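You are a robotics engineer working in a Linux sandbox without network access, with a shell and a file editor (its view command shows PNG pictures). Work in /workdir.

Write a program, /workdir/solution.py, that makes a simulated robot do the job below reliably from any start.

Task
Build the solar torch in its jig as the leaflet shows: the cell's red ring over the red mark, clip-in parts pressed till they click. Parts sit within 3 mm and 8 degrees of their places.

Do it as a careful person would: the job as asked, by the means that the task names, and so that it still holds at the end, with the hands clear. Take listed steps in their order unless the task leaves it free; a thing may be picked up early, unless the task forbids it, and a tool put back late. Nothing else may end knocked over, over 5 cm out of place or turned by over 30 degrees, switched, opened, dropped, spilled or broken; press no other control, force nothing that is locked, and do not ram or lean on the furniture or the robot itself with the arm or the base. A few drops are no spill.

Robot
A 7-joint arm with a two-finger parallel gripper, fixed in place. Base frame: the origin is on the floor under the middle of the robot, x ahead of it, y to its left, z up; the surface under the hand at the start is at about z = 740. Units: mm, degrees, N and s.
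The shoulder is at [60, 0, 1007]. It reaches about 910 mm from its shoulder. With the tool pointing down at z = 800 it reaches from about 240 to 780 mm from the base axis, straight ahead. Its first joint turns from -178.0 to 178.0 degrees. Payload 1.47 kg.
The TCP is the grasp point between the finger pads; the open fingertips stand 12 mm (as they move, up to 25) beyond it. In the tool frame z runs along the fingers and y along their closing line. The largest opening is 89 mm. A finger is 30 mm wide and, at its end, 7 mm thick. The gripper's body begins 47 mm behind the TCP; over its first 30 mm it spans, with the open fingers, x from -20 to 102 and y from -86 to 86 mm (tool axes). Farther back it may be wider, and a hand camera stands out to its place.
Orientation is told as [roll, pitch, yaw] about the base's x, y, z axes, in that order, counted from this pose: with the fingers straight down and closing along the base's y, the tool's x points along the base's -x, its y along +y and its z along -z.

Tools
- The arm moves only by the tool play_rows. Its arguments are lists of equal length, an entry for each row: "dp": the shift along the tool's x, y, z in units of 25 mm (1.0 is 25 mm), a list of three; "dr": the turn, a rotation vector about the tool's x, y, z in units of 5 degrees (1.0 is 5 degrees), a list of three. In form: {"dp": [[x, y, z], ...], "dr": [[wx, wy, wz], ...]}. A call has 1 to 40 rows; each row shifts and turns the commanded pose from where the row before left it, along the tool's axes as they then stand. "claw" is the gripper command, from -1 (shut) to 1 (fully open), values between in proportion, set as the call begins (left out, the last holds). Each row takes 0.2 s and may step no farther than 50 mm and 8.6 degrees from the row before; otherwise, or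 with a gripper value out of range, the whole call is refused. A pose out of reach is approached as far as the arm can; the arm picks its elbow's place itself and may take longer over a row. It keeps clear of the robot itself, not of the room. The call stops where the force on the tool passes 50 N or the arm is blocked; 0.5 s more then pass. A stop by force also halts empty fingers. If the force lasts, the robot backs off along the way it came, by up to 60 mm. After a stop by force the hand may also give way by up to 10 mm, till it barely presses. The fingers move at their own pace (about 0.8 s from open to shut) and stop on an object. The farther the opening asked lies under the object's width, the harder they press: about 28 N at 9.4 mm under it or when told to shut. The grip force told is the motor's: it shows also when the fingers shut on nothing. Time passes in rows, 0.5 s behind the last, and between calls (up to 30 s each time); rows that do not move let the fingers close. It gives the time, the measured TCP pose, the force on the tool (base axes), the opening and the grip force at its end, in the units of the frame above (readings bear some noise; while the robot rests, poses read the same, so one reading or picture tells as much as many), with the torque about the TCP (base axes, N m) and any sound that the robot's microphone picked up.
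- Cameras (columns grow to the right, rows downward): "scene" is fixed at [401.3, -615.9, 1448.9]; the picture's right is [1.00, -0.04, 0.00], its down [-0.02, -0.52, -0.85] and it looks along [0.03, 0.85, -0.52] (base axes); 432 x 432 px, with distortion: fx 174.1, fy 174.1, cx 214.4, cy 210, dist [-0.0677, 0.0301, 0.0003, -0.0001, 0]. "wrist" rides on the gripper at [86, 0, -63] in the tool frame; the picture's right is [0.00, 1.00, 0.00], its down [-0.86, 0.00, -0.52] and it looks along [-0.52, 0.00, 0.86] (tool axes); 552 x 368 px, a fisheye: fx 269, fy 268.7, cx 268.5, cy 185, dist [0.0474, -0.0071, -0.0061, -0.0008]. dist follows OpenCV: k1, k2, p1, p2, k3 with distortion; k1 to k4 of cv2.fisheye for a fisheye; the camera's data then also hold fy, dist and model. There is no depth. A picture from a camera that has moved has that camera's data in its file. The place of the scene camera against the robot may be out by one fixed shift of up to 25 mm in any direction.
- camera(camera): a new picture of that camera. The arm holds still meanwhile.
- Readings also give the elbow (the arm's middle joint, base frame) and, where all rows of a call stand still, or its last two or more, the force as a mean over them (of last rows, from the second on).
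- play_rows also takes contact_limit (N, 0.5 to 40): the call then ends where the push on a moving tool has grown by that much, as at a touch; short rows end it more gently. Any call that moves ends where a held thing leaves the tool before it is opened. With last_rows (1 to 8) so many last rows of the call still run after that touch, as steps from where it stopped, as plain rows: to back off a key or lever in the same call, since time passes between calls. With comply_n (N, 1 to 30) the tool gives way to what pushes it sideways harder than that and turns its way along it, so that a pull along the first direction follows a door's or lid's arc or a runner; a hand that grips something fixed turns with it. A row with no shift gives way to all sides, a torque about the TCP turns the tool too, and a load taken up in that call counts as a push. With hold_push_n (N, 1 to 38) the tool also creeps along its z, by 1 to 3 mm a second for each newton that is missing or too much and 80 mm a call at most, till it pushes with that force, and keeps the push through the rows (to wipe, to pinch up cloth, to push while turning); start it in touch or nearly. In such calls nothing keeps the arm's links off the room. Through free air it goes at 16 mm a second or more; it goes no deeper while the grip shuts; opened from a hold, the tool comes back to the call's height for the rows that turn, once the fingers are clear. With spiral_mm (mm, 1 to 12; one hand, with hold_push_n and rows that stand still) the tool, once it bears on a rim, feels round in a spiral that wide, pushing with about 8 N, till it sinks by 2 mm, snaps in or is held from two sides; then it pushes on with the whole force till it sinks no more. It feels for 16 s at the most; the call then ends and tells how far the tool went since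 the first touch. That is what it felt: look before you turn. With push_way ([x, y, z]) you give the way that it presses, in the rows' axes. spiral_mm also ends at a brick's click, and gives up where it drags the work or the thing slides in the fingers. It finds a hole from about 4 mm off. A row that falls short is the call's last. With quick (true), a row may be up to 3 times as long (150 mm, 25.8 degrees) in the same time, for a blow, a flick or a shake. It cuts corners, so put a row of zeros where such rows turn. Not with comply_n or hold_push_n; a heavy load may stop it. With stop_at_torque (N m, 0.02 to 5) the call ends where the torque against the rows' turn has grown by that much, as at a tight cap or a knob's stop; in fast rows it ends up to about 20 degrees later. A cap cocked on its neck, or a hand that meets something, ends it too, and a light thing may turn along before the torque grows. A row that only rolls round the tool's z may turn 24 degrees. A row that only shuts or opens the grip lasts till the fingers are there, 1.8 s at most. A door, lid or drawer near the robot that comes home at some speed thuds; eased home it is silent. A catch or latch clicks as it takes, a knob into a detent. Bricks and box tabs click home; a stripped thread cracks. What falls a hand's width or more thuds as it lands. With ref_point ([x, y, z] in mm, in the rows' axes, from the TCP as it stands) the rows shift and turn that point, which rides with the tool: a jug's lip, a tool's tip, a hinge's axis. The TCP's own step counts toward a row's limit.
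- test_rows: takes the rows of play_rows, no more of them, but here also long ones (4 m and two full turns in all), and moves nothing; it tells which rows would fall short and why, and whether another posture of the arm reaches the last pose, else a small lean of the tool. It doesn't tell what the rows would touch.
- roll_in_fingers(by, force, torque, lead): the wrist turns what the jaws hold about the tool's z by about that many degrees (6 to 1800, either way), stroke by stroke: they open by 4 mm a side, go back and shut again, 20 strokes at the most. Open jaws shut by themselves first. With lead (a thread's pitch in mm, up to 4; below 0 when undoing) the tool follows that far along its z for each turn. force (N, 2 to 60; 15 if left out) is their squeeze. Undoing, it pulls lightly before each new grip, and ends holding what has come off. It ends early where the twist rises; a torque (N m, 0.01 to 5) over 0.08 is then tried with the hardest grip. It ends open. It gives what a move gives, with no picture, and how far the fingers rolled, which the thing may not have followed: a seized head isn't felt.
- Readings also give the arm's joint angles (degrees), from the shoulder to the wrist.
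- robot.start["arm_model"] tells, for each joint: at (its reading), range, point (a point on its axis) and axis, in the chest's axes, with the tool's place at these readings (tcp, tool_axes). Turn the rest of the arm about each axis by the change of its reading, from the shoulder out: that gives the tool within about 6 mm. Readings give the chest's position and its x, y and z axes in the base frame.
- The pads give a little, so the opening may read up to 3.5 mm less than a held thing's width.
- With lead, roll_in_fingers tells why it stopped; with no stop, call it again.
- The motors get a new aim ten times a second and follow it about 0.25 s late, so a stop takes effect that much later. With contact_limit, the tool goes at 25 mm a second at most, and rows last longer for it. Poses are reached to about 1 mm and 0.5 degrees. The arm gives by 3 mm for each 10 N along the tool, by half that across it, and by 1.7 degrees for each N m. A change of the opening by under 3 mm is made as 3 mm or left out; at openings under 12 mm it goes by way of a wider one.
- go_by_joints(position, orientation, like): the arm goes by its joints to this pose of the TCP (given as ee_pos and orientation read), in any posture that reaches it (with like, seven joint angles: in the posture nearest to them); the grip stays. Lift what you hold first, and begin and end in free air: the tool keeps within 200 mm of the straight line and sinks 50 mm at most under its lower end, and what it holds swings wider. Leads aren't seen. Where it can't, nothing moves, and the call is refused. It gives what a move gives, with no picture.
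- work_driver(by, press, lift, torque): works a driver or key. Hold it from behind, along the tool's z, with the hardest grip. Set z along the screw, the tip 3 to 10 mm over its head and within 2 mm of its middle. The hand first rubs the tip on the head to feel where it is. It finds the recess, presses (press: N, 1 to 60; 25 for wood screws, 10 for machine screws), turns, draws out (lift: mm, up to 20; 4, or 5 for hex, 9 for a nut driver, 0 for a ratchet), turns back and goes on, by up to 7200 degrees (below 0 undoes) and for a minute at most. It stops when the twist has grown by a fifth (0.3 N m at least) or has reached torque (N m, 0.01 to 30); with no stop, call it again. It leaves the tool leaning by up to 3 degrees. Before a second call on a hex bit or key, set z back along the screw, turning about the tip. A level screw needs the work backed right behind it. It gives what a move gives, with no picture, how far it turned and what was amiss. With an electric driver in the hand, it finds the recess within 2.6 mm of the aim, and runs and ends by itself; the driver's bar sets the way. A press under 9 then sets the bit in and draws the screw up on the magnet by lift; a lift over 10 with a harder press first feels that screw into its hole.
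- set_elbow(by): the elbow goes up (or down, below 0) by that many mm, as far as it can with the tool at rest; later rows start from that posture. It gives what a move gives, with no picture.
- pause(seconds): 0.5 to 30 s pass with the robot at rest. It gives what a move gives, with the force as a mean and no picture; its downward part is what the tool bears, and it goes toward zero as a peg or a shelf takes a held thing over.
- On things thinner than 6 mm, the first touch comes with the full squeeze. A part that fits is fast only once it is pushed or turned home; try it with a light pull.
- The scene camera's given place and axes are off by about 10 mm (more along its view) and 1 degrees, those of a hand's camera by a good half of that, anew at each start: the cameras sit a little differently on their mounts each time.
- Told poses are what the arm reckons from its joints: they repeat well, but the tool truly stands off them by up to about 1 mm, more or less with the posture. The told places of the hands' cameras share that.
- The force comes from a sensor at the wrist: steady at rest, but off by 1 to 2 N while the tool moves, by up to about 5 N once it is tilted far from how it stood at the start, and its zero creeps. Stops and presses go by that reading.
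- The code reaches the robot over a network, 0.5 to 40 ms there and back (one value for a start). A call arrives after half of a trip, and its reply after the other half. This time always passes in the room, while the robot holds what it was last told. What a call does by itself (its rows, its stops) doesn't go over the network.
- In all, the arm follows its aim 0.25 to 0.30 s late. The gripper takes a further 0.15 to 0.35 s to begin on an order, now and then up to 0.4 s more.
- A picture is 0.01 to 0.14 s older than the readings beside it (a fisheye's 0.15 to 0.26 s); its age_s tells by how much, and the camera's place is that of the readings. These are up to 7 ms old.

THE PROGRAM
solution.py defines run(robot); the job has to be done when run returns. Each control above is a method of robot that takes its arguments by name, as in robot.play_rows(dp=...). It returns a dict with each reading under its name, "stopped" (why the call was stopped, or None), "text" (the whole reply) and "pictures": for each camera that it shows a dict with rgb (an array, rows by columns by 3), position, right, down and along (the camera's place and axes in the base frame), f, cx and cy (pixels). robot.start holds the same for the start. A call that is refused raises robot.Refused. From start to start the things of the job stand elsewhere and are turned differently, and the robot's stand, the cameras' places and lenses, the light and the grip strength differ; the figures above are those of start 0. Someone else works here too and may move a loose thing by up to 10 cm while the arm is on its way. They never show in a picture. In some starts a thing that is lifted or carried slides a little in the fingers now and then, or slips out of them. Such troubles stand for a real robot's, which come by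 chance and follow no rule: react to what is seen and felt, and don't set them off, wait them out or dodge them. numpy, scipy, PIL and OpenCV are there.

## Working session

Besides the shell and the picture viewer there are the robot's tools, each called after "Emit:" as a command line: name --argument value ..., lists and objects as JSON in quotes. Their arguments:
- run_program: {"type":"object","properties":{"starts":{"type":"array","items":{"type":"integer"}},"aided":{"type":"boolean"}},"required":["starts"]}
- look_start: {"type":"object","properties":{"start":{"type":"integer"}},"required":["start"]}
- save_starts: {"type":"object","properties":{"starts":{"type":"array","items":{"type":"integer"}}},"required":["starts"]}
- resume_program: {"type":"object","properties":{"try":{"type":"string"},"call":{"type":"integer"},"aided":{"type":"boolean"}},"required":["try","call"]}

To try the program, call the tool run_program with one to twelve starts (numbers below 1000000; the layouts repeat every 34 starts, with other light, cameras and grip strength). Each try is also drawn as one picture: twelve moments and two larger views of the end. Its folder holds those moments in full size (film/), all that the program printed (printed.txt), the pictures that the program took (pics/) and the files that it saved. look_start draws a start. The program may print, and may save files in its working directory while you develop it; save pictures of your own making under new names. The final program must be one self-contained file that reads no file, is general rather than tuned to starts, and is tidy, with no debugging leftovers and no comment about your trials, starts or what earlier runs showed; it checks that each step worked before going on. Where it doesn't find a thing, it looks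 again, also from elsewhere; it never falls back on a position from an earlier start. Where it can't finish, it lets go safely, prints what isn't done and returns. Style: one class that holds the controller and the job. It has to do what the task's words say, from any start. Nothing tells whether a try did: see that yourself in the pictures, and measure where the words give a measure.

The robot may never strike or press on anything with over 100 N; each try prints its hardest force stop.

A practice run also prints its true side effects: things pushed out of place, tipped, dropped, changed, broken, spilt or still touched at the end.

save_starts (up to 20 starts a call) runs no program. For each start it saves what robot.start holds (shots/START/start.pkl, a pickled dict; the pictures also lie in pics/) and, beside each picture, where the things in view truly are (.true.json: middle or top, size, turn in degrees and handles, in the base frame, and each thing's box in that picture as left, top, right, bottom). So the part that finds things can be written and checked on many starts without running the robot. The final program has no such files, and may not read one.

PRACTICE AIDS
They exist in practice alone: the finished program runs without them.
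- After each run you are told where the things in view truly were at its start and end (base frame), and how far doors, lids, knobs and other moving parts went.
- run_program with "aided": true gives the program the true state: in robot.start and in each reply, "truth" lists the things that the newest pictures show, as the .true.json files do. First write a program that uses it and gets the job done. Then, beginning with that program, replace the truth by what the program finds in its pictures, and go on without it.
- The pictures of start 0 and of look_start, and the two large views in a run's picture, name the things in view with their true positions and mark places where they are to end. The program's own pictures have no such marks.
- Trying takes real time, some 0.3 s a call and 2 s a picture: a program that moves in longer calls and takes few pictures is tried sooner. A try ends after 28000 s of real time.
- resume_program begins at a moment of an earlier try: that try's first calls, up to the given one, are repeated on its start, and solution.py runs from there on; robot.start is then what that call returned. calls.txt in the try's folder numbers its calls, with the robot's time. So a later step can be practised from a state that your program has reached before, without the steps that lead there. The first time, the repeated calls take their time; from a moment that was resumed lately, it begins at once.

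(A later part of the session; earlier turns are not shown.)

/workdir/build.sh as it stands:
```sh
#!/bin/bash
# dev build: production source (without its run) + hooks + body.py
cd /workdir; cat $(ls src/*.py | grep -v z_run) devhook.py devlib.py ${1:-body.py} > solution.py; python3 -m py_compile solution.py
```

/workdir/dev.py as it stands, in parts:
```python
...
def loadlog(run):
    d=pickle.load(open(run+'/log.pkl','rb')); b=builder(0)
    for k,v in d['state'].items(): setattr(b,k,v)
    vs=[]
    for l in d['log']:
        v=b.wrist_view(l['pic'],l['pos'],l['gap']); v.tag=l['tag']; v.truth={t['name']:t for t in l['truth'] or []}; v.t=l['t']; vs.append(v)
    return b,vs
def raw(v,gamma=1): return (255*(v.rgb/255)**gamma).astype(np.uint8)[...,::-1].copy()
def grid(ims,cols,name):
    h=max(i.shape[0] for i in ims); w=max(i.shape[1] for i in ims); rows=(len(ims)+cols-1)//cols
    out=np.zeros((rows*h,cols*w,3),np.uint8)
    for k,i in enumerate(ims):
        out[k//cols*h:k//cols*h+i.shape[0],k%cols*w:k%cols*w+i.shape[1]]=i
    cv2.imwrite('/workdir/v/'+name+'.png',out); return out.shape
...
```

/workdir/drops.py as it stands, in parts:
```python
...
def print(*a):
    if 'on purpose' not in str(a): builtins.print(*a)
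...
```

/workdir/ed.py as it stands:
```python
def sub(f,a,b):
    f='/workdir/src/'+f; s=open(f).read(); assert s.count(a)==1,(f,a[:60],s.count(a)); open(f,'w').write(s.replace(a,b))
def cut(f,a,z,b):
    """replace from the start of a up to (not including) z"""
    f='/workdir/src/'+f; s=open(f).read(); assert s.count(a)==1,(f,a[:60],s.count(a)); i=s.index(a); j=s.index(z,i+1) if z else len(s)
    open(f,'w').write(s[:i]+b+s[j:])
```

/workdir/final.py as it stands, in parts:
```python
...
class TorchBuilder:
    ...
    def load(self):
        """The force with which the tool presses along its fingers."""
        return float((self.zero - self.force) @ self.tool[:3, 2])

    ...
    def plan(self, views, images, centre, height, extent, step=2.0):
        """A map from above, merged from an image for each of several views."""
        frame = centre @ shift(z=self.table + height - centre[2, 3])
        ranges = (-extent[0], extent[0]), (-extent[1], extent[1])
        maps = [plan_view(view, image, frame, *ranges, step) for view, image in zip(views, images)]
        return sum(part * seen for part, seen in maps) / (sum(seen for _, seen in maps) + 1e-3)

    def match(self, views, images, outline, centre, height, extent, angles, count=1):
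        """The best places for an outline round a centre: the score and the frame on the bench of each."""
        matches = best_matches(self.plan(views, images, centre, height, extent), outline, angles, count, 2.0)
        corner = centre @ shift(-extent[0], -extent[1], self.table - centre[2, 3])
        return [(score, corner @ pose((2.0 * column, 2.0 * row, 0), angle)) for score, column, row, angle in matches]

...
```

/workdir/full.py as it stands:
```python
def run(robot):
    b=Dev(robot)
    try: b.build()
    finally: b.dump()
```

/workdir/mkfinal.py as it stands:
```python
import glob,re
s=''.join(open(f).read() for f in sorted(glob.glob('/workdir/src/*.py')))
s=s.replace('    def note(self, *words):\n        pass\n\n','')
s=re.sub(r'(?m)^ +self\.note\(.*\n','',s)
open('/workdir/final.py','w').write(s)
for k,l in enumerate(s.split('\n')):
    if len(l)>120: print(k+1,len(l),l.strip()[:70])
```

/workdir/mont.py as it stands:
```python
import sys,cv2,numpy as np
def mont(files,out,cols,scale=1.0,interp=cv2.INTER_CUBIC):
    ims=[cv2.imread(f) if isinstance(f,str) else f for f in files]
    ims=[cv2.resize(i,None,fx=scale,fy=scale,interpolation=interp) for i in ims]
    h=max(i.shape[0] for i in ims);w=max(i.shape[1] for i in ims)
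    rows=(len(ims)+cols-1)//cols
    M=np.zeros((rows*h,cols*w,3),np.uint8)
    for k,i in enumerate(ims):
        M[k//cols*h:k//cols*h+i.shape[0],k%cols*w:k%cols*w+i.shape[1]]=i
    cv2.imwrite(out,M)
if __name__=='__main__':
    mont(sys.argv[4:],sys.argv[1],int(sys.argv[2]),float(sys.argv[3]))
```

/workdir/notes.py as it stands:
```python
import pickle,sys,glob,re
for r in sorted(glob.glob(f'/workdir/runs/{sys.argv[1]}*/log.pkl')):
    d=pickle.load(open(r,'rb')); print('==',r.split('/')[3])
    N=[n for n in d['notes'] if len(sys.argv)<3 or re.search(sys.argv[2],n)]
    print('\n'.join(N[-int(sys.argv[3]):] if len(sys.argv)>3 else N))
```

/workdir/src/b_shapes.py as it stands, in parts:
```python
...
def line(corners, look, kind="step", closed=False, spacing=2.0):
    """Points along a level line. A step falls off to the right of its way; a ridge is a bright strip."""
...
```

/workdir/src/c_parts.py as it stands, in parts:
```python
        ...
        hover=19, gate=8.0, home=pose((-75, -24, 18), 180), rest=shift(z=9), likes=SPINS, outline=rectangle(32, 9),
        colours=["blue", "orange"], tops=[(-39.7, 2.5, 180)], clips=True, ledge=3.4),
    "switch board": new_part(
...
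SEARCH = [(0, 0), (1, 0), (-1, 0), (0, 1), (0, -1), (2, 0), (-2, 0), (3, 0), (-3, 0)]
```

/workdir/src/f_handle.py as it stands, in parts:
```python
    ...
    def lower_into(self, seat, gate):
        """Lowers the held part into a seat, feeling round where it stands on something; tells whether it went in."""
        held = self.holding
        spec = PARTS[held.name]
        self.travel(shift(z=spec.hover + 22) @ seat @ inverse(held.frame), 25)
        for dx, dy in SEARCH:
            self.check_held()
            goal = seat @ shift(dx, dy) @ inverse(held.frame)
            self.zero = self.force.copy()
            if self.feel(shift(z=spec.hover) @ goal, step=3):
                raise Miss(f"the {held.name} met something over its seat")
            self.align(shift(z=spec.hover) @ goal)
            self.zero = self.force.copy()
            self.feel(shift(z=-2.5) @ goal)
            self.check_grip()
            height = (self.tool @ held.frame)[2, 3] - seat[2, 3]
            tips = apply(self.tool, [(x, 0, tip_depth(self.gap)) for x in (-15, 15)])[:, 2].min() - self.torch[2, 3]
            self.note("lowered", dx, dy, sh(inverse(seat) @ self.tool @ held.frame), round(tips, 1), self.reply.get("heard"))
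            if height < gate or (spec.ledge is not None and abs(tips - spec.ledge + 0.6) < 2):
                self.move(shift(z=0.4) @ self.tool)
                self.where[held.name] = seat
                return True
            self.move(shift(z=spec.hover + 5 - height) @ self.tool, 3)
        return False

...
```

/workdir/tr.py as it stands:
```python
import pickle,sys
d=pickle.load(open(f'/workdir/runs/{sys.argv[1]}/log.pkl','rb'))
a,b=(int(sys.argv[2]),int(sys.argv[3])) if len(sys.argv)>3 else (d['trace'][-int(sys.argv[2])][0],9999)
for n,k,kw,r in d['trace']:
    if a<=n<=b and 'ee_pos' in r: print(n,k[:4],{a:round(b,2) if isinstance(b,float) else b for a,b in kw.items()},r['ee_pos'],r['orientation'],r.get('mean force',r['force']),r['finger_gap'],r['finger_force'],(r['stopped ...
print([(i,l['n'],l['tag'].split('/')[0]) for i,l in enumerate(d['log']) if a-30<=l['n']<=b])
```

```bash
cd /workdir; python3 - <<'E'
import pickle,glob
for r in sorted(glob.glob('/workdir/runs/0[45][019]_*/log.pkl')):
    d=pickle.load(open(r,'rb')); N=d['notes']
    for k,n in enumerate(N):
        if 'left the tool' in n:
            g=[x for x in N[:k] if ' grip ' in x][-1]; c=int(n.split()[0])
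            t=[x for x in d['trace'] if x[0] in (c-1,c)]
            print(r.split('/')[3][4:],c,' '.join(g.split()[2:4]),'|',N[k-1].split()[1],[(x[3].get('finger_gap'),x[3].get('finger_force')) for x in t])
E
python3 notes.py 051_start139 "cell|torch" | head -30 | cut -c1-130
```

```text
start52 96 cell 2.0 | last [(18.0, 27.7), (5.0, 0.0)]
start59 233 yellow shell | last [(38.1, 25.4), (27.9, 0.0)]
start59 261 yellow shell | last [(38.4, 25.8), (27.9, 0.1)]
start137 135 reflector 2.5 | aside [(45.5, 27.7), (33.2, 0.1)]
start137 315 solar panel | last [(26.0, 18.1), (21.5, 0.5)]
start137 442 push button | last [(13.2, 15.3), (9.2, 0.0)]
start141 147 reflector 2.5 | last [(45.1, 28.1), (33.9, 0.0)]
start146 49 reflector 2.5 | aside [(45.2, 28.2), (34.0, 0.0)]
start146 124 cell 2.0 | last [(18.0, 27.7), (5.5, 0.0)]
start146 199 switch board | last [(12.0, 28.0), (0.0, 22.3)]
start147 344 push button | last [(12.8, 16.9), (9.2, 0.0)]
== 051_start139
105 torch (-1.7 0.1 40.0 y-0.1 p-0.0 r0.0) 0.88
107 looked cell 0.99 (-62.4 84.4 18.0 y178.4 p-0.0 r0.0)
107 grip cell 2.0 0.2 True 18 30 (0.0 0.0 23.1 y-0.0 p-0.0 r180.0) 0
119 held cell -0.2 0.0 0.93
131 top cell 10.8 10.8 0
132 !! Miss the cell is not home
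140 looked cell 0.93 (-40.3 0.3 41.9 y-0.9 p10.3 r0.0)
148 looked cell 0.93 (-40.3 0.2 41.9 y-1.0 p10.0 r0.0)
148 grip cell -1.7 1.8 True 18 30 (-6.0 -0.0 23.1 y-0.0 p-0.0 r-180.0) 10
156 !! Miss the fingers did not get hold of the cell
164 looked cell 0.94 (-40.2 0.9 42.0 y-1.0 p10.2 r0.0)
170 looked cell 0.92 (-40.3 0.9 41.6 y-1.1 p10.0 r0.0)
170 grip cell -1.3 21.4 False 18 30 (4.8 0.0 24.7 y-180.0 p15.0 r-180.0) 5
180 !! Miss the fingers did not get hold of the cell
188 looked cell 0.93 (-40.4 0.7 41.8 y-1.0 p10.0 r0.0)
194 looked cell 0.93 (-40.3 0.7 42.0 y-0.9 p10.0 r0.0)
194 grip cell -1.2 21.6 False 18 30 (-11.0 0.0 22.7 y180.0 p-0.0 r180.0) 10
203 !! Miss the fingers did not get hold of the cell
211 looked cell 0.93 (-40.3 0.6 41.8 y-1.0 p10.1 r0.0)
217 looked cell 0.93 (-40.4 0.7 41.9 y-0.9 p10.2 r0.0)
217 grip cell -1.3 20.9 False 18 30 (-0.1 0.0 23.4 y-180.0 p15.0 r180.0) 5
246 looked cell 0.94 (-107.0 -108.0 9.2 y180.0 p-0.4 r0.0)
246 grip cell 2.5 0.3 True 18 30 (0.0 0.0 23.1 y-0.0 p-0.0 r180.0) 0
258 held cell -0.0 0.0 0.89
278 top cell 6.2 0.1 1
282 torch (-0.6 -0.4 40.0 y0.2 p-0.0 r0.0) 0.77
282 seated cell (0.1 0.1 0.1 y0.1 p0.4 r-0.0) 0.83
310 torch (-0.4 -0.4 40.0 y0.3 p-0.0 r0.0) 0.93
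347 torch (-0.6 -0.3 40.0 y0.5 p-0.0 r0.0) 0.93
```

```bash
cd /workdir && python3 notes.py 051_start139 "lowered|torch|seated" | head -9 | cut -c1-130; python3 tr.py 051_start139 112 131 | grep play | cut -c1-130; cat > st2.py <<'E'
import pickle,glob,sys,re
import numpy as np
rows=[]
for p in sys.argv[1].split(','):
  for r in sorted(glob.glob(f'/workdir/runs/{p}*/log.pkl')):
    d=pickle.load(open(r,'rb')); N=d['notes']
    for k,n in enumerate(N):
        if re.match(r'\d+ top cell',n):
            lo=[x for x in N[:k] if ' lowered ' in x][-1]; to=[x for x in N[:k] if ' torch (' in x][-1]; t2=[x for x in N[k:] if ' torch (' in x][:1]
            print(r.split('/')[3][:3]+r.split('/')[3][9:],' '.join(lo.split()[2:7]),lo.split()[-2],'top',*n.split()[3:],'torch',to.split()[2],[x.split()[2] for x in t2])
E
python3 st2.py 049,050,051
```

```text
== 051_start139
99 lowered 0 0 (-0.2 -0.1 0.1 y-0.2 p-0.2 r-0.0) -14.6 None
105 torch (-1.7 0.1 40.0 y-0.1 p-0.0 r0.0) 0.88
105 seated green shell (-0.1 -0.0 0.2 y-0.0 p-0.8 r-0.0) 0.98
124 lowered 0 0 (0.3 -0.2 12.9 y-0.2 p0.1 r0.1) 4.4 None
265 lowered 0 0 (0.7 0.3 10.9 y0.0 p0.2 r0.2) 2.5 None
282 torch (-0.6 -0.4 40.0 y0.2 p-0.0 r0.0) 0.77
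282 seated cell (0.1 0.1 0.1 y0.1 p0.4 r-0.0) 0.83
304 lowered 0 0 (0.6 0.2 0.1 y0.4 p-0.0 r0.0) 4.8 None
112 play {'contact_limit': 3.0} [239.4, -592.2, 787.2] [-0.1, -0.1, 178.4] [0.46, -0.07, 0.17] 30.4 0.0  
113 play {} [238.9, -591.7, 787.6] [0.2, 0.1, 178.7] [0.28, -0.14, 0.16] 30.4 0.0  
114 play {'contact_limit': 3.0} [238.6, -592.0, 780.6] [0.2, 0.1, 178.7] [0.33, -0.01, 0.35] 30.4 0.2  
115 play {'claw': -0.87} [238.7, -591.8, 780.6] [0.2, 0.1, 178.7] [0.36, 0.23, 0.49] 18.0 27.7  
116 play {} [238.7, -591.8, 780.6] [0.1, 0.1, 178.7] [0.41, 0.09, 0.29] 18.0 27.8  
117 play {} [238.7, -592.2, 806.1] [-0.5, 0.1, 178.7] [0.3, -0.04, -0.26] 18.0 27.6  
118 play {} [217.7, -506.8, 837.6] [-0.4, 0.1, 0.1] [0.36, -0.03, -0.24] 18.0 28.2  
120 play {'contact_limit': 3.0} [218.5, -507.6, 815.0] [0.1, -0.2, -0.3] [0.37, 0.0, -0.32] 18.0 27.8  
121 play {} [218.1, -507.9, 815.5] [0.0, 0.5, 0.2] [0.39, -0.01, -0.27] 18.0 28.2  
122 play {} [218.2, -507.6, 815.7] [0.3, 0.1, -0.1] [0.32, 0.0, -0.41] 18.0 27.8  
123 play {'contact_limit': 3.0} [217.8, -507.7, 809.4] [0.3, 0.2, -0.1] [0.0, 0.3, -0.5] 18.0 27.4 stopped in row 9: the force on 
124 play {} [217.7, -507.4, 809.5] [-0.1, 0.0, -0.2] [-1.37, -0.43, -0.38] 18.0 27.9  
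125 play {} [218.3, -507.5, 810.9] [-0.5, -0.4, -0.2] [-1.81, 0.07, -0.33] 18.0 28.1  
126 play {'claw': -0.39} [218.3, -507.4, 809.9] [-0.5, -0.4, -0.2] [-0.3, -0.07, 0.53] 26.8 0.0  
127 play {} [218.0, -507.4, 844.2] [-0.5, -0.4, -0.2] [0.2, 0.08, 0.0] 26.8 0.1  
128 play {'claw': -1.0} [218.0, -507.4, 844.2] [-0.5, -0.4, -0.2] [0.18, 0.04, -0.07] 0.0 22.7  
129 play {} [217.8, -507.5, 827.7] [0.0, 0.0, -0.2] [0.26, -0.05, 0.04] 0.0 22.7  
130 play {'contact_limit': 3.0} [217.5, -507.8, 817.6] [0.1, 0.0, 0.3] [0.4, 0.2, 0.4] 0.0 21.3 stopped in row 13: the force on th
131 play {} [217.5, -507.7, 817.7] [0.1, 0.0, 0.3] [0.3, 0.16, 0.48] 0.0 22.6  
04952 0 0 (0.0 0.5 10.8 2.6 top 6.7 0.2 1 torch (-0.3 ['(0.5']
04954 0 0 (-0.6 0.4 10.7 2.3 top 6.1 -0.2 1 torch (-0.3 ['(-0.3']
04959 0 0 (-0.1 0.4 10.8 2.8 top 6.6 0.3 1 torch (-1.3 ['(-1.0']
04965 0 0 (0.0 -0.6 9.9 2.4 top 6.0 -0.1 1 torch (-0.8 ['(-0.3']
04977 0 0 (0.8 0.7 10.5 2.3 top 6.3 -0.2 1 torch (-0.8 ['(-0.9']
04990 0 0 (-0.3 0.0 10.6 2.5 top 7.0 0.3 1 torch (-0.6 ['(-0.1']
050111 0 0 (0.1 0.7 10.5 2.5 top 6.7 0.0 1 torch (-0.3 ['(0.1']
050124 0 0 (0.1 0.6 10.6 2.6 top 6.4 0.1 1 torch (-0.6 ['(0.0']
051136 0 0 (0.1 -0.0 11.4 2.5 top 6.2 -0.1 1 torch (-0.6 ['(-0.9']
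051137 0 0 (-0.3 1.1 10.8 2.8 top 6.8 0.4 1 torch (-0.1 ['(-0.7']
051138 0 0 (0.1 0.5 10.2 2.5 top 6.4 0.2 1 torch (-1.1 ['(-0.4']
051139 0 0 (0.3 -0.2 12.9 4.4 top 10.8 10.8 0 torch (-1.7 ['(-0.6']
051139 0 0 (0.7 0.3 10.9 2.5 top 6.2 0.1 1 torch (-1.7 ['(-0.6']
051140 0 0 (-0.4 0.4 9.7 2.5 top 6.2 0.2 1 torch (-0.4 ['(-0.2']
051141 0 0 (0.2 0.2 9.9 2.0 top 6.3 -0.2 1 torch (-0.8 ['(-0.7']
051142 0 0 (-0.2 0.5 10.5 2.9 top 6.3 0.5 1 torch (-1.1 ['(-0.7']
051143 0 0 (0.3 1.4 11.0 2.8 top 6.2 0.1 1 torch (-1.1 ['(-0.2']
051144 0 0 (-0.1 0.4 10.5 2.6 top 6.6 0.0 1 torch (-1.2 ['(-0.7']
051146 0 0 (0.4 0.3 10.5 2.9 top 6.6 -0.1 1 torch (-1.1 ['(-1.2']
051147 0 0 (0.5 0.3 10.9 2.5 top 6.4 -0.2 1 torch (-1.0 ['(-0.7']
051148 0 0 (0.1 0.4 10.0 2.6 top 6.8 0.1 1 torch (-0.8 ['(-0.7']
```

```bash
cd /workdir && python3 - <<'E'
import pickle,glob,re,collections
import numpy as np
D=collections.defaultdict(list)
for r in sorted(glob.glob('/workdir/runs/0[345]*/log.pkl')):
    N=pickle.load(open(r,'rb'))['notes']
    for k,n in enumerate(N):
        m=re.match(r'\d+ top (cell|lens|reflector) (\S+) (\S+)',n)
        if m and ' lowered ' in N[k-1] and len(N[k-1].split())==12:
            w=N[k-1].split(); D[m.group(1),abs(float(m.group(3)))<1.7].append((float(w[-2]),float(w[6])))
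for k,v in D.items(): v=np.array(v); print(k,len(v),'tips',np.percentile(v[:,0],[0,5,50,95,100]).round(1),'height',np.percentile(v[:,1],[0,5,50,95,100]).round(1))
E
```

```text
('cell', True) 46 tips [2.  2.1 2.5 2.9 3. ] height [ 9.2  9.7 10.5 11.1 11.4]
('reflector', True) 45 tips [-0.4 -0.3  0.1  0.3  0.4] height [3.  3.1 3.8 4.6 5.6]
('lens', True) 41 tips [-0.5 -0.3  0.1  0.4  0.4] height [1.2 2.7 3.6 4.2 4.6]
('lens', False) 1 tips [0.4 0.4 0.4 0.4 0.4] height [1.1 1.1 1.1 1.1 1.1]
('cell', False) 1 tips [4.4 4.4 4.4 4.4 4.4] height [12.9 12.9 12.9 12.9 12.9]
```

```bash
cd /workdir && python3 - <<'E'
from ed import *
sub('c_parts.py','ledge=3.4','ledge=2.5')
sub('f_handle.py','        for dx, dy in SEARCH:','        for count, (dx, dy) in enumerate(SEARCH):')
sub('f_handle.py','(spec.ledge is not None and abs(tips - spec.ledge + 0.6) < 2)','(spec.ledge is not None and -2.6 < tips - spec.ledge < 1.2 + 0.25 * count)')
E
python3 mkfinal.py; ./build.sh full.py
```

```text
(no output)
```

Emit:
run_program --starts '[149,150,151,152,153,154,155,156,157,159,160,161]' --aided true

```text
start 149: the program ran to its end; ended at 869 s after 406 calls; force stops 0; side effects: none; picture: runs/052_start149/film.png
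truly, at the start (base frame, mm): green torch shell middle [318.0, -591.0, 751.0], turned -87.0 degrees; switch board middle [128.0, -667.0, 769.0], turned 176.0 degrees; reflector cup middle [371.0, -542.0, 753.0], turned -7.0 degrees; torch lens middle [19.0, -651.0, 766.0], turned 176.0 degrees; torch cell middle [201.0, -628.0, 758.0], turned -4.0 degrees; yellow torch shell middle [-56.0, -475.0, 753.0], turned 70.0 degrees; narrow solar panel middle [197.0, -674.0, 764.0], turned 176.0 degrees; push button middle [35.0, -560.0, 745.0], turned -18.0 degrees; lantern globe middle [518.0, -472.0, 777.0], turned 180.0 degrees; mirror disc middle [436.0, -472.0, 748.0], turned -180.0 degrees; lamp core middle [593.0, -472.0, 759.0], turned -172.0 degrees; light bar middle [454.0, -567.0, 769.0], turned -180.0 degrees; light bar middle [496.0, -567.0, 769.0], turned -180.0 degrees; light bar middle [538.0, -567.0, 769.0], turned -180.0 degrees
truly, at the end (base frame, mm): yellow torch shell middle [127.0, -508.0, 793.0], turned -180.0 degrees; narrow solar panel middle [164.0, -508.0, 799.0], turned -180.0 degrees; push button middle [112.0, -508.0, 802.0], turned -32.0 degrees; torch parts holder middle [124.0, -647.0, 759.0], turned 176.0 degrees; torch leaflet middle [203.0, -833.0, 873.0], turned -179.0 degrees; blue terminal block middle [-179.0, -502.0, 755.0], turned 180.0 degrees; relay middle [-180.0, -557.0, 761.0], turned 180.0 degrees; mirror disc middle [436.0, -472.0, 748.0], turned -180.0 degrees; capacitor middle [-180.0, -612.0, 765.0], turned -180.0 degrees; light bar middle [454.0, -567.0, 769.0], turned -180.0 degrees; thumb bolt middle [451.0, -673.0, 814.0], turned -180.0 degrees; yellow fuse middle [-229.0, -502.0, 755.0], turned 180.0 degrees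; grey terminal block middle [-229.0, -557.0, 755.0], turned 180.0 degrees; component holder middle [-230.0, -557.0, 746.0], turned -180.0 degrees; capacitor middle [-230.0, -612.0, 765.0], turned 0.0 degrees; light bar middle [496.0, -567.0, 769.0], turned -180.0 degrees
Trying again: stopped in row 9: the held thing left the tool; the commanded pose is now the measured one.
The torch is built.

start 150: the program ran to its end; ended at 924 s after 441 calls; force stops 0; side effects: none; picture: runs/052_start150/film.png
truly, at the start (base frame, mm): green torch shell middle [332.0, -490.0, 751.0], turned -73.0 degrees; switch board middle [115.0, -674.0, 769.0], turned 174.0 degrees; reflector cup middle [79.0, -518.0, 761.0], turned -5.0 degrees; torch lens middle [7.0, -655.0, 766.0], turned 174.0 degrees; torch cell middle [189.0, -637.0, 758.0], turned -6.0 degrees; yellow torch shell middle [-87.0, -593.0, 753.0], turned 90.0 degrees; narrow solar panel middle [184.0, -683.0, 764.0], turned 174.0 degrees; push button middle [34.0, -622.0, 759.0], turned -153.0 degrees; mirror disc middle [436.0, -472.0, 748.0], turned -180.0 degrees; light bar middle [454.0, -567.0, 769.0], turned -180.0 degrees; thumb bolt middle [451.0, -673.0, 814.0], turned -180.0 degrees; lantern globe middle [518.0, -472.0, 777.0], turned 180.0 degrees; light bar middle [496.0, -567.0, 769.0], turned -180.0 degrees; thumb bolt middle [503.0, -673.0, 814.0], turned -180.0 degrees; torch parts holder middle [112.0, -653.0, 759.0], turned 174.0 degrees; light bar middle [538.0, -567.0, 769.0], turned -180.0 degrees
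truly, at the end (base frame, mm): green torch shell middle [128.0, -508.0, 768.0], turned -180.0 degrees; yellow torch shell middle [128.0, -508.0, 793.0], turned -180.0 degrees; narrow solar panel middle [165.0, -508.0, 799.0], turned -180.0 degrees; push button middle [114.0, -508.0, 802.0], turned 116.0 degrees; torch parts holder middle [112.0, -654.0, 759.0], turned 174.0 degrees; torch leaflet middle [105.0, -837.0, 873.0], turned -177.0 degrees; blue terminal block middle [-179.0, -502.0, 755.0], turned 180.0 degrees; relay middle [-180.0, -557.0, 761.0], turned 180.0 degrees; mirror disc middle [436.0, -472.0, 748.0], turned -180.0 degrees; capacitor middle [-180.0, -612.0, 765.0], turned -180.0 degrees; light bar middle [454.0, -567.0, 769.0], turned -180.0 degrees; thumb bolt middle [451.0, -673.0, 814.0], turned -180.0 degrees; yellow fuse middle [-229.0, -502.0, 755.0], turned 180.0 degrees; grey terminal block middle [-229.0, -557.0, 755.0], turned 180.0 degrees; light bar middle [496.0, -567.0, 769.0], turned -180.0 degrees; component holder middle [-230.0, -557.0, 746.0], turned -180.0 degrees
Trying again: stopped in row 6: the held thing left the tool; the commanded pose is now the measured one.
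Trying again: stopped in row 14: the held thing left the tool; the commanded pose is now the measured one.
Trying again: the solar panel is no longer where it was.
Trying again: the fingers did not get hold of the solar panel.
The torch is built.

start 151: the program ran to its end; ended at 618 s after 311 calls; force stops 0; side effects: none; picture: runs/052_start151/film.png
truly, at the start (base frame, mm): green torch shell middle [148.0, -450.0, 751.0], turned -54.0 degrees; switch board middle [27.0, -694.0, 769.0], turned -179.0 degrees; reflector cup middle [45.0, -596.0, 753.0], turned -104.0 degrees; torch lens middle [-82.0, -687.0, 766.0], turned -179.0 degrees; torch cell middle [96.0, -648.0, 758.0], turned 1.0 degrees; yellow torch shell middle [-171.0, -626.0, 753.0], turned -112.0 degrees; narrow solar panel middle [97.0, -695.0, 764.0], turned -179.0 degrees; push button middle [152.0, -584.0, 745.0], turned 75.0 degrees; torch parts holder middle [21.0, -674.0, 759.0], turned -179.0 degrees; torch leaflet middle [-4.0, -834.0, 873.0], turned -180.0 degrees; thumb bolt middle [351.0, -673.0, 814.0], turned -180.0 degrees; relay middle [-280.0, -557.0, 761.0], turned 180.0 degrees; blue terminal block middle [-279.0, -502.0, 755.0], turned 180.0 degrees; capacitor middle [-280.0, -612.0, 765.0], turned -180.0 degrees
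truly, at the end (base frame, mm): green torch shell middle [27.0, -506.0, 768.0], turned 180.0 degrees; yellow torch shell middle [27.0, -506.0, 793.0], turned -180.0 degrees; narrow solar panel middle [64.0, -506.0, 799.0], turned -180.0 degrees; push button middle [12.0, -506.0, 802.0], turned -29.0 degrees; torch parts holder middle [21.0, -674.0, 759.0], turned -179.0 degrees; torch leaflet middle [-4.0, -834.0, 873.0], turned -180.0 degrees; relay middle [-280.0, -557.0, 761.0], turned 180.0 degrees; mirror disc middle [336.0, -472.0, 748.0], turned -180.0 degrees; capacitor middle [-280.0, -612.0, 765.0], turned -180.0 degrees; light bar middle [354.0, -567.0, 769.0], turned -180.0 degrees; thumb bolt middle [351.0, -673.0, 814.0], turned -180.0 degrees; component holder middle [-330.0, -557.0, 746.0], turned -180.0 degrees; capacitor middle [-330.0, -612.0, 765.0], turned 0.0 degrees; light bar middle [396.0, -567.0, 769.0], turned -180.0 degrees; lantern globe middle [418.0, -472.0, 777.0], turned 180.0 degrees; thumb bolt middle [403.0, -673.0, 814.0], turned -180.0 degrees
The torch is built.

start 152: the program ran to its end; ended at 986 s after 502 calls; force stops 0; side effects: none; picture: runs/052_start152/film.png
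truly, at the start (base frame, mm): green torch shell middle [322.0, -611.0, 751.0], turned -90.0 degrees; switch board middle [147.0, -694.0, 769.0], turned 176.0 degrees; reflector cup middle [70.0, -572.0, 753.0], turned -140.0 degrees; torch lens middle [39.0, -679.0, 766.0], turned 176.0 degrees; torch cell middle [220.0, -655.0, 758.0], turned -4.0 degrees; yellow torch shell middle [-2.0, -499.0, 753.0], turned -74.0 degrees; narrow solar panel middle [217.0, -701.0, 764.0], turned 176.0 degrees; push button middle [376.0, -624.0, 745.0], turned 35.0 degrees; blue terminal block middle [-129.0, -502.0, 755.0], turned 180.0 degrees; yellow fuse middle [-179.0, -502.0, 755.0], turned 180.0 degrees; relay middle [-130.0, -557.0, 761.0], turned 180.0 degrees; green terminal block middle [-230.0, -502.0, 755.0], turned 0.0 degrees; grey terminal block middle [-179.0, -557.0, 755.0], turned 180.0 degrees; component holder middle [-180.0, -557.0, 746.0], turned -180.0 degrees; capacitor middle [-130.0, -612.0, 765.0], turned -180.0 degrees; relay middle [-230.0, -557.0, 761.0], turned 0.0 degrees
truly, at the end (base frame, mm): green torch shell middle [177.0, -508.0, 768.0], turned -180.0 degrees; yellow torch shell middle [177.0, -508.0, 793.0], turned -180.0 degrees; narrow solar panel middle [214.0, -508.0, 799.0], turned -180.0 degrees; push button middle [162.0, -508.0, 802.0], turned -83.0 degrees; torch parts holder middle [143.0, -674.0, 759.0], turned 176.0 degrees; blue terminal block middle [-129.0, -502.0, 755.0], turned 180.0 degrees; relay middle [-130.0, -557.0, 761.0], turned 180.0 degrees; mirror disc middle [486.0, -472.0, 748.0], turned -180.0 degrees; torch leaflet middle [108.0, -849.0, 873.0], turned -180.0 degrees; capacitor middle [-130.0,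 -612.0, 765.0], turned -180.0 degrees; light bar middle [504.0, -567.0, 769.0], turned -180.0 degrees; thumb bolt middle [501.0, -673.0, 814.0], turned -180.0 degrees; grey terminal block middle [-179.0, -557.0, 755.0], turned 180.0 degrees; light bar middle [546.0, -567.0, 769.0], turned -180.0 degrees; component holder middle [-180.0, -557.0, 746.0], turned -180.0 degrees; capacitor middle [-180.0, -612.0, 765.0], turned 0.0 degrees
Trying again: stopped in row 30: the held thing left the tool; the commanded pose is now the measured one.
Trying again: the yellow shell is no longer where it was.
Trying again: stopped in row 7: the held thing left the tool; the commanded pose is now the measured one.
The torch is built.

start 153: the program ran to its end; ended at 648 s after 323 calls; force stops 0; side effects: none; picture: runs/052_start153/film.png
truly, at the start (base frame, mm): green torch shell middle [625.0, 167.0, 751.0], turned 30.0 degrees; switch board middle [725.0, -39.0, 769.0], turned -91.0 degrees; reflector cup middle [663.0, -262.0, 753.0], turned -158.0 degrees; torch lens middle [714.0, -147.0, 766.0], turned -91.0 degrees; torch cell middle [682.0, 32.0, 758.0], turned 89.0 degrees; yellow torch shell middle [528.0, -200.0, 753.0], turned -39.0 degrees; narrow solar panel middle [729.0, 31.0, 764.0], turned -91.0 degrees; blue terminal block middle [552.0, -329.0, 755.0], turned -90.0 degrees; yellow fuse middle [552.0, -379.0, 755.0], turned -90.0 degrees; green terminal block middle [552.0, -429.0, 755.0], turned 90.0 degrees; relay middle [607.0, -329.0, 761.0], turned -90.0 degrees; grey terminal block middle [607.0, -379.0, 755.0], turned -90.0 degrees; relay middle [607.0, -429.0, 761.0], turned 90.0 degrees; component holder middle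 [607.0, -379.0, 746.0], turned -90.0 degrees; capacitor middle [662.0, -329.0, 765.0], turned -90.0 degrees; capacitor middle [662.0, -379.0, 765.0], turned 90.0 degrees
truly, at the end (base frame, mm): yellow torch shell middle [557.0, -22.0, 793.0], turned -90.0 degrees; narrow solar panel middle [557.0, 15.0, 799.0], turned -90.0 degrees; push button middle [557.0, -36.0, 802.0], turned -45.0 degrees; torch parts holder middle [705.0, -43.0, 759.0], turned -91.0 degrees; torch leaflet middle [894.0, -58.0, 873.0], turned -88.0 degrees; mirror disc middle [522.0, 286.0, 748.0], turned -90.0 degrees; light bar middle [617.0, 305.0, 769.0], turned -90.0 degrees; thumb bolt middle [723.0, 302.0, 814.0], turned -90.0 degrees; light bar middle [617.0, 347.0, 769.0], turned -90.0 degrees; component holder middle [607.0, -379.0, 746.0], turned -90.0 degrees; lantern globe middle [522.0, 368.0, 777.0], turned -90.0 degrees; thumb bolt middle [723.0, 354.0, 814.0], turned -90.0 degrees; light bar holder middle [617.0, 368.0, 749.0], turned -90.0 degrees; light bar middle [617.0, 389.0, 769.0], turned -90.0 degrees
The torch is built.

start 154: the program ran to its end; ended at 828 s after 396 calls; force stops 0; side effects: none; picture: runs/052_start154/film.png
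truly, at the start (base frame, mm): green torch shell middle [534.0, 248.0, 751.0], turned -3.0 degrees; switch board middle [697.0, 74.0, 769.0], turned -87.0 degrees; reflector cup middle [567.0, 105.0, 761.0], turned -110.0 degrees; torch lens middle [693.0, -35.0, 766.0], turned -87.0 degrees; torch cell middle [649.0, 142.0, 758.0], turned 93.0 degrees; yellow torch shell middle [521.0, -119.0, 753.0], turned -17.0 degrees; narrow solar panel middle [696.0, 144.0, 764.0], turned -87.0 degrees; push button middle [679.0, 301.0, 745.0], turned -151.0 degrees; mirror disc middle [522.0, 386.0, 748.0], turned -90.0 degrees; lantern globe middle [522.0, 468.0, 777.0], turned -90.0 degrees; light bar middle [617.0, 405.0, 769.0], turned -90.0 degrees; thumb bolt middle [723.0, 402.0, 814.0], turned -90.0 degrees; light bar middle [617.0, 447.0, 769.0], turned -90.0 degrees; thumb bolt middle [723.0, 454.0, 814.0], turned -90.0 degrees; light bar middle [617.0, 489.0, 769.0], turned -90.0 degrees; light bar holder middle [617.0, 468.0, 749.0], turned -90.0 degrees
truly, at the end (base frame, mm): green torch shell middle [558.0, 77.0, 768.0], turned -90.0 degrees; torch lens middle [558.0, 1.0, 780.0], turned 90.0 degrees; yellow torch shell middle [558.0, 77.0, 793.0], turned -89.0 degrees; narrow solar panel middle [557.0, 114.0, 799.0], turned -89.0 degrees; push button middle [558.0, 63.0, 802.0], turned 53.0 degrees; torch parts holder middle [677.0, 68.0, 759.0], turned -87.0 degrees; torch leaflet middle [868.0, 98.0, 873.0], turned -86.0 degrees; blue terminal block middle [552.0, -229.0, 755.0], turned -90.0 degrees; relay middle [607.0, -229.0, 761.0], turned -90.0 degrees; mirror disc middle [522.0, 386.0, 748.0], turned -90.0 degrees; capacitor middle [662.0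, -229.0, 765.0], turned -90.0 degrees; light bar middle [617.0, 405.0, 769.0], turned -90.0 degrees; thumb bolt middle [723.0, 402.0, 814.0], turned -90.0 degrees; yellow fuse middle [552.0, -279.0, 755.0], turned -90.0 degrees; grey terminal block middle [607.0, -279.0, 755.0], turned -90.0 degrees; light bar middle [617.0, 447.0, 769.0], turned -90.0 degrees
Trying again: stopped in row 7: the held thing left the tool; the commanded pose is now the measured one.
Trying again: the fingers did not get hold of the push button.
The torch is built.

start 155: the program ran to its end; ended at 675 s after 338 calls; force stops 0; side effects: none; picture: runs/052_start155/film.png
truly, at the start (base frame, mm): green torch shell middle [551.0, 391.0, 751.0], turned 16.0 degrees; switch board middle [701.0, 178.0, 769.0], turned -90.0 degrees; reflector cup middle [560.0, -51.0, 753.0], turned -116.0 degrees; torch lens middle [694.0, 68.0, 766.0], turned -90.0 degrees; torch cell middle [657.0, 247.0, 758.0], turned 90.0 degrees; yellow torch shell middle [607.0, 6.0, 753.0], turned 3.0 degrees; narrow solar panel middle [703.0, 248.0, 764.0], turned -90.0 degrees; push button middle [593.0, 101.0, 753.0], turned -150.0 degrees; mirror disc middle [522.0, 486.0, 748.0], turned -90.0 degrees; lantern globe middle [522.0, 568.0, 777.0], turned -90.0 degrees
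truly, at the end (base frame, mm): green torch shell middle [557.0, 178.0, 768.0], turned -90.0 degrees; yellow torch shell middle [557.0, 178.0, 793.0], turned -90.0 degrees; narrow solar panel middle [557.0, 215.0, 799.0], turned -89.0 degrees; push button middle [557.0, 164.0, 802.0], turned -179.0 degrees; torch parts holder middle [682.0, 172.0, 759.0], turned -90.0 degrees; torch leaflet middle [879.0, 230.0, 873.0], turned -89.0 degrees; blue terminal block middle [552.0, -129.0, 755.0], turned -90.0 degrees; relay middle [607.0, -129.0, 761.0], turned -90.0 degrees; mirror disc middle [522.0, 486.0, 748.0], turned -90.0 degrees; light bar middle [617.0, 505.0, 769.0], turned -90.0 degrees; thumb bolt middle [723.0, 502.0, 814.0], turned -90.0 degrees; grey terminal block middle [607.0, -179.0, 755.0], turned -90.0 degrees; light bar middle [617.0, 547.0, 769.0], turned -90.0 degrees; component holder middle [607.0, -179.0, 746.0], turned -90.0 degrees; lantern globe middle [522.0, 568.0, 777.0], turned -90.0 degrees; thumb bolt middle [723.0, 554.0, 814.0], turned -90.0 degrees
The torch is built.

start 156: the program ran to its end; ended at 683 s after 337 calls; force stops 0; side effects: none; picture: runs/052_start156/film.png
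truly, at the start (base frame, mm): green torch shell middle [634.0, 159.0, 751.0], turned 2.0 degrees; switch board middle [769.0, -71.0, 769.0], turned -92.0 degrees; reflector cup middle [661.0, 6.0, 753.0], turned -45.0 degrees; torch lens middle [758.0, -179.0, 766.0], turned -92.0 degrees; torch cell middle [727.0, 1.0, 758.0], turned 88.0 degrees; yellow torch shell middle [451.0, -119.0, 753.0], turned -6.0 degrees; narrow solar panel middle [773.0, -1.0, 764.0], turned -92.0 degrees
truly, at the end (base frame, mm): green torch shell middle [608.0, -22.0, 768.0], turned -90.0 degrees; torch lens middle [608.0, -99.0, 780.0], turned 90.0 degrees; yellow torch shell middle [608.0, -22.0, 793.0], turned -90.0 degrees; narrow solar panel middle [608.0, 15.0, 799.0], turned -89.0 degrees; push button middle [608.0, -37.0, 802.0], turned 99.0 degrees; torch parts holder middle [749.0, -75.0, 759.0], turned -92.0 degrees; torch leaflet middle [935.0, -15.0, 873.0], turned -93.0 degrees; blue terminal block middle [602.0, -329.0, 755.0], turned -90.0 degrees; relay middle [657.0, -330.0, 761.0], turned -90.0 degrees; mirror disc middle [572.0, 286.0, 748.0], turned -90.0 degrees; capacitor middle [712.0, -330.0, 765.0], turned -90.0 degrees; light bar middle [667.0, 304.0, 769.0], turned -90.0 degrees; thumb bolt middle [773.0, 301.0, 814.0], turned -90.0 degrees; yellow fuse middle [602.0, -379.0, 755.0], turned -90.0 degrees; grey terminal block middle [657.0, -379.0, 755.0], turned -90.0 degrees; light bar middle [667.0, 346.0, 769.0], turned -90.0 degrees
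The torch is built.

start 157: the program ran to its end; ended at 832 s after 397 calls; force stops 0; side effects: none; picture: runs/052_start157/film.png
truly, at the start (base frame, mm): green torch shell middle [393.0, -569.0, 751.0], turned -107.0 degrees; switch board middle [173.0, -643.0, 769.0], turned 175.0 degrees; reflector cup middle [51.0, -558.0, 753.0], turned 170.0 degrees; torch lens middle [65.0, -625.0, 766.0], turned 175.0 degrees; torch cell middle [247.0, -605.0, 758.0], turned -5.0 degrees; yellow torch shell middle [-37.0, -614.0, 753.0], turned -97.0 degrees; narrow solar panel middle [243.0, -651.0, 764.0], turned 175.0 degrees; push button middle [109.0, -641.0, 760.0], turned -115.0 degrees; yellow fuse middle [-179.0, -502.0, 755.0], turned 180.0 degrees; green terminal block middle [-230.0, -502.0, 755.0], turned 0.0 degrees; blue terminal block middle [-129.0, -502.0, 755.0], turned 180.0 degrees; relay middle [-230.0, -557.0, 761.0], turned 0.0 degrees; relay middle [-130.0, -557.0, 761.0], turned 180.0 degrees; grey terminal block middle [-179.0, -557.0, 755.0], turned 180.0 degrees; capacitor middle [-180.0, -612.0, 765.0], turned 0.0 degrees; component holder middle [-180.0, -557.0, 746.0], turned -180.0 degrees
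truly, at the end (base frame, mm): green torch shell middle [178.0, -508.0, 768.0], turned -180.0 degrees; yellow torch shell middle [178.0, -508.0, 793.0], turned -180.0 degrees; narrow solar panel middle [215.0, -508.0, 799.0], turned -179.0 degrees; push button middle [163.0, -508.0, 802.0], turned 154.0 degrees; torch parts holder middle [170.0, -623.0, 759.0], turned 175.0 degrees; torch leaflet middle [147.0, -825.0, 873.0], turned -177.0 degrees; blue terminal block middle [-129.0, -502.0, 755.0], turned 180.0 degrees; relay middle [-130.0, -557.0, 761.0], turned 180.0 degrees; mirror disc middle [486.0, -472.0, 748.0], turned -180.0 degrees; capacitor middle [-130.0, -612.0, 765.0], turned -180.0 degrees; light bar middle [504.0, -567.0, 769.0], turned -180.0 degrees; thumb bolt middle [501.0, -673.0, 814.0], turned -180.0 degrees; grey terminal block middle [-179.0, -557.0, 755.0], turned 180.0 degrees; light bar middle [546.0, -567.0, 769.0], turned -180.0 degrees; component holder middle [-180.0, -557.0, 746.0], turned -180.0 degrees; capacitor middle [-180.0, -612.0, 765.0], turned 0.0 degrees
Trying again: the yellow shell is no longer where it was.
The torch is built.

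start 159: the program ran to its end; ended at 738 s after 362 calls; force stops 0; side effects: none; picture: runs/052_start159/film.png
truly, at the start (base frame, mm): green torch shell middle [237.0, -568.0, 751.0], turned -104.0 degrees; switch board middle [24.0, -678.0, 769.0], turned -171.0 degrees; reflector cup middle [109.0, -451.0, 753.0], turned 9.0 degrees; torch lens middle [-85.0, -688.0, 766.0], turned -171.0 degrees; torch cell middle [86.0, -623.0, 758.0], turned 9.0 degrees; yellow torch shell middle [-179.0, -631.0, 753.0], turned 100.0 degrees; narrow solar panel middle [93.0, -669.0, 764.0], turned -171.0 degrees; push button middle [-72.0, -534.0, 753.0], turned -105.0 degrees; blue terminal block middle [-279.0, -502.0, 755.0], turned 180.0 degrees; yellow fuse middle [-329.0, -502.0, 755.0], turned 180.0 degrees; relay middle [-280.0, -557.0, 761.0], turned 180.0 degrees; green terminal block middle [-380.0, -502.0, 755.0], turned 0.0 degrees; grey terminal block middle [-329.0, -557.0, 755.0], turned 180.0 degrees; component holder middle [-330.0, -557.0, 746.0], turned -180.0 degrees; capacitor middle [-280.0, -612.0, 765.0], turned -180.0 degrees; relay middle [-380.0, -557.0, 761.0], turned 0.0 degrees
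truly, at the end (base frame, mm): yellow torch shell middle [28.0, -508.0, 793.0], turned 180.0 degrees; narrow solar panel middle [65.0, -508.0, 799.0], turned 180.0 degrees; push button middle [82.0, -274.0, 745.0], turned -20.0 degrees; torch parts holder middle [16.0, -659.0, 759.0], turned -171.0 degrees; blue terminal block middle [-279.0, -502.0, 755.0], turned 180.0 degrees; relay middle [-280.0, -557.0, 761.0], turned 180.0 degrees; torch leaflet middle [45.0, -847.0, 873.0], turned 179.0 degrees; capacitor middle [-280.0, -612.0, 765.0], turned -180.0 degrees; mirror disc middle [336.0, -472.0, 748.0], turned -180.0 degrees; light bar middle [354.0, -567.0, 769.0], turned -180.0 degrees; thumb bolt middle [351.0, -673.0, 814.0], turned -180.0 degrees; grey terminal block middle [-329.0, -557.0, 755.0], turned 180.0 degrees; component holder middle [-330.0, -557.0, 746.0], turned -180.0 degrees; capacitor middle [-330.0, -612.0, 765.0], turned 0.0 degrees; light bar middle [396.0, -567.0, 769.0], turned -180.0 degrees; thumb bolt middle [403.0, -673.0, 814.0], turned -180.0 degrees
Trying again: the push button is no longer where it was.
Stopped: the push button was not found. Not fitted: push button.

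start 160: the program ran to its end; ended at 734 s after 372 calls; force stops 0; side effects: none; picture: runs/052_start160/film.png
truly, at the start (base frame, mm): green torch shell middle [532.0, 304.0, 751.0], turned -3.0 degrees; switch board middle [717.0, 69.0, 769.0], turned -101.0 degrees; reflector cup middle [614.0, -27.0, 753.0], turned -109.0 degrees; torch lens middle [688.0, -37.0, 766.0], turned -101.0 degrees; torch cell middle [687.0, 146.0, 758.0], turned 79.0 degrees; yellow torch shell middle [533.0, -125.0, 753.0], turned -178.0 degrees; narrow solar panel middle [733.0, 137.0, 764.0], turned -101.0 degrees; push button middle [519.0, 129.0, 753.0], turned 82.0 degrees; torch parts holder middle [696.0, 68.0, 759.0], turned -101.0 degrees; mirror disc middle [522.0, 386.0, 748.0], turned -90.0 degrees; light bar middle [617.0, 405.0, 769.0], turned -90.0 degrees; thumb bolt middle [723.0, 402.0, 814.0], turned -90.0 degrees; lantern globe middle [522.0, 468.0, 777.0], turned -90.0 degrees; light bar middle [617.0, 447.0, 769.0], turned -90.0 degrees; thumb bolt middle [723.0, 454.0, 814.0], turned -90.0 degrees; blue terminal block middle [552.0, -229.0, 755.0], turned -90.0 degrees
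truly, at the end (base frame, mm): green torch shell middle [558.0, 77.0, 768.0], turned -90.0 degrees; torch lens middle [558.0, 1.0, 780.0], turned -90.0 degrees; yellow torch shell middle [558.0, 77.0, 793.0], turned -90.0 degrees; narrow solar panel middle [558.0, 114.0, 799.0], turned -90.0 degrees; push button middle [558.0, 63.0, 802.0], turned -127.0 degrees; torch parts holder middle [697.0, 68.0, 759.0], turned -101.0 degrees; torch leaflet middle [890.0, 113.0, 873.0], turned -92.0 degrees; blue terminal block middle [552.0, -229.0, 755.0], turned -90.0 degrees; relay middle [607.0, -229.0, 761.0], turned -90.0 degrees; mirror disc middle [522.0, 386.0, 748.0], turned -90.0 degrees; capacitor middle [662.0, -229.0, 765.0], turned -90.0 degrees; light bar middle [617.0, 405.0, 769.0], turned -90.0 degrees; thumb bolt middle [723.0, 402.0, 814.0], turned -90.0 degrees; yellow fuse middle [552.0, -279.0, 755.0], turned -90.0 degrees; grey terminal block middle [607.0, -279.0, 755.0], turned -90.0 degrees; component holder middle [607.0, -279.0, 746.0], turned -90.0 degrees
The torch is built.

start 161: the program ran to its end; ended at 660 s after 327 calls; force stops 0; side effects: none; picture: runs/052_start161/film.png
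truly, at the start (base frame, mm): green torch shell middle [620.0, 406.0, 751.0], turned -5.0 degrees; switch board middle [741.0, 183.0, 769.0], turned -91.0 degrees; reflector cup middle [589.0, 209.0, 761.0], turned 22.0 degrees; torch lens middle [731.0, 74.0, 766.0], turned -91.0 degrees; torch cell middle [697.0, 254.0, 758.0], turned 89.0 degrees; yellow torch shell middle [692.0, -25.0, 753.0], turned -21.0 degrees; narrow solar panel middle [744.0, 253.0, 764.0], turned -91.0 degrees
truly, at the end (base frame, mm): green torch shell middle [607.0, 178.0, 768.0], turned -90.0 degrees; reflector cup middle [607.0, 121.0, 780.0], turned -90.0 degrees; torch lens middle [607.0, 102.0, 780.0], turned -90.0 degrees; yellow torch shell middle [607.0, 178.0, 793.0], turned -89.0 degrees; narrow solar panel middle [606.0, 215.0, 799.0], turned -89.0 degrees; push button middle [607.0, 163.0, 802.0], turned 80.0 degrees; torch parts holder middle [720.0, 178.0, 759.0], turned -91.0 degrees; torch leaflet middle [933.0, 157.0, 873.0], turned -90.0 degrees; blue terminal block middle [602.0, -129.0, 755.0], turned -90.0 degrees; relay middle [657.0, -129.0, 761.0], turned -90.0 degrees; mirror disc middle [572.0, 486.0, 748.0], turned -90.0 degrees; capacitor middle [712.0, -129.0, 765.0], turned -90.0 degrees; light bar middle [667.0, 505.0, 769.0], turned -90.0 degrees; thumb bolt middle [773.0, 502.0, 814.0], turned -90.0 degrees; yellow fuse middle [602.0, -179.0, 755.0], turned -90.0 degrees; grey terminal block middle [657.0, -179.0, 755.0], turned -90.0 degrees
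The torch is built.
```

```bash
cd /workdir; python3 notes.py 052_start159 "button|aside|last" | tail -12 | cut -c1-130; cat > t18.py <<'E'
from dev import *
b,vs=loadlog('runs/052_start159'); V=[v for v in vs if 'overview' in v.tag][-3:]
im=b.plan(V,[v.rgb[...,0] for v in V],b.jig,0,(450,400),2.0); ims=[b.plan(V,[v.rgb[...,k]*v.clear for v in V],b.jig,0,(450,400),2.0) for k in (2,1,0)]
im=np.dstack(ims).clip(0,255).astype(np.uint8)[::-1].copy()
for y in (-100,-200,-300): cv2.line(im,(0,(400-y)//2),(30,(400-y)//2),(0,255,255),1)
grid([cv2.resize(raw(V[1]),(450,300)),im],2,'a')
E
python3 t18.py
```

```text
242 last look (0.1 -0.4 0.0 y0.0 p-0.0 r0.0) 0.54
279 last look (0.2 -0.0 0.0 y-0.1 p-0.0 r0.0) 0.86
315 looked push button 1.0 (-79.7 -143.6 -0.5 y0.4 p-0.2 r0.2)
315 grip push button 2.5 0.0 True 13 25 (0.0 0.0 28.6 y-0.0 p0.0 r180.0) 0
319 last look (0.0 0.0 0.0 y-0.0 p-0.0 r-0.0) 0.0
319 !! Miss the push button is no longer where it was
325 looked push button 0.0 (-79.7 -143.6 -0.5 y0.4 p-0.2 r0.2)
337 looked push button 0.47 (306.8 52.2 8.0 y5.2 p4.8 r8.8)
343 looked push button 0.0 (14.8 -1.4 58.7 y0.1 p0.0 r0.7)
355 looked push button 0.51 (307.6 52.1 7.2 y5.1 p-5.2 r8.5)
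361 looked push button 0.0 (14.8 -1.3 58.6 y0.1 p0.0 r0.7)
361 !! Trouble the push button was not found
```

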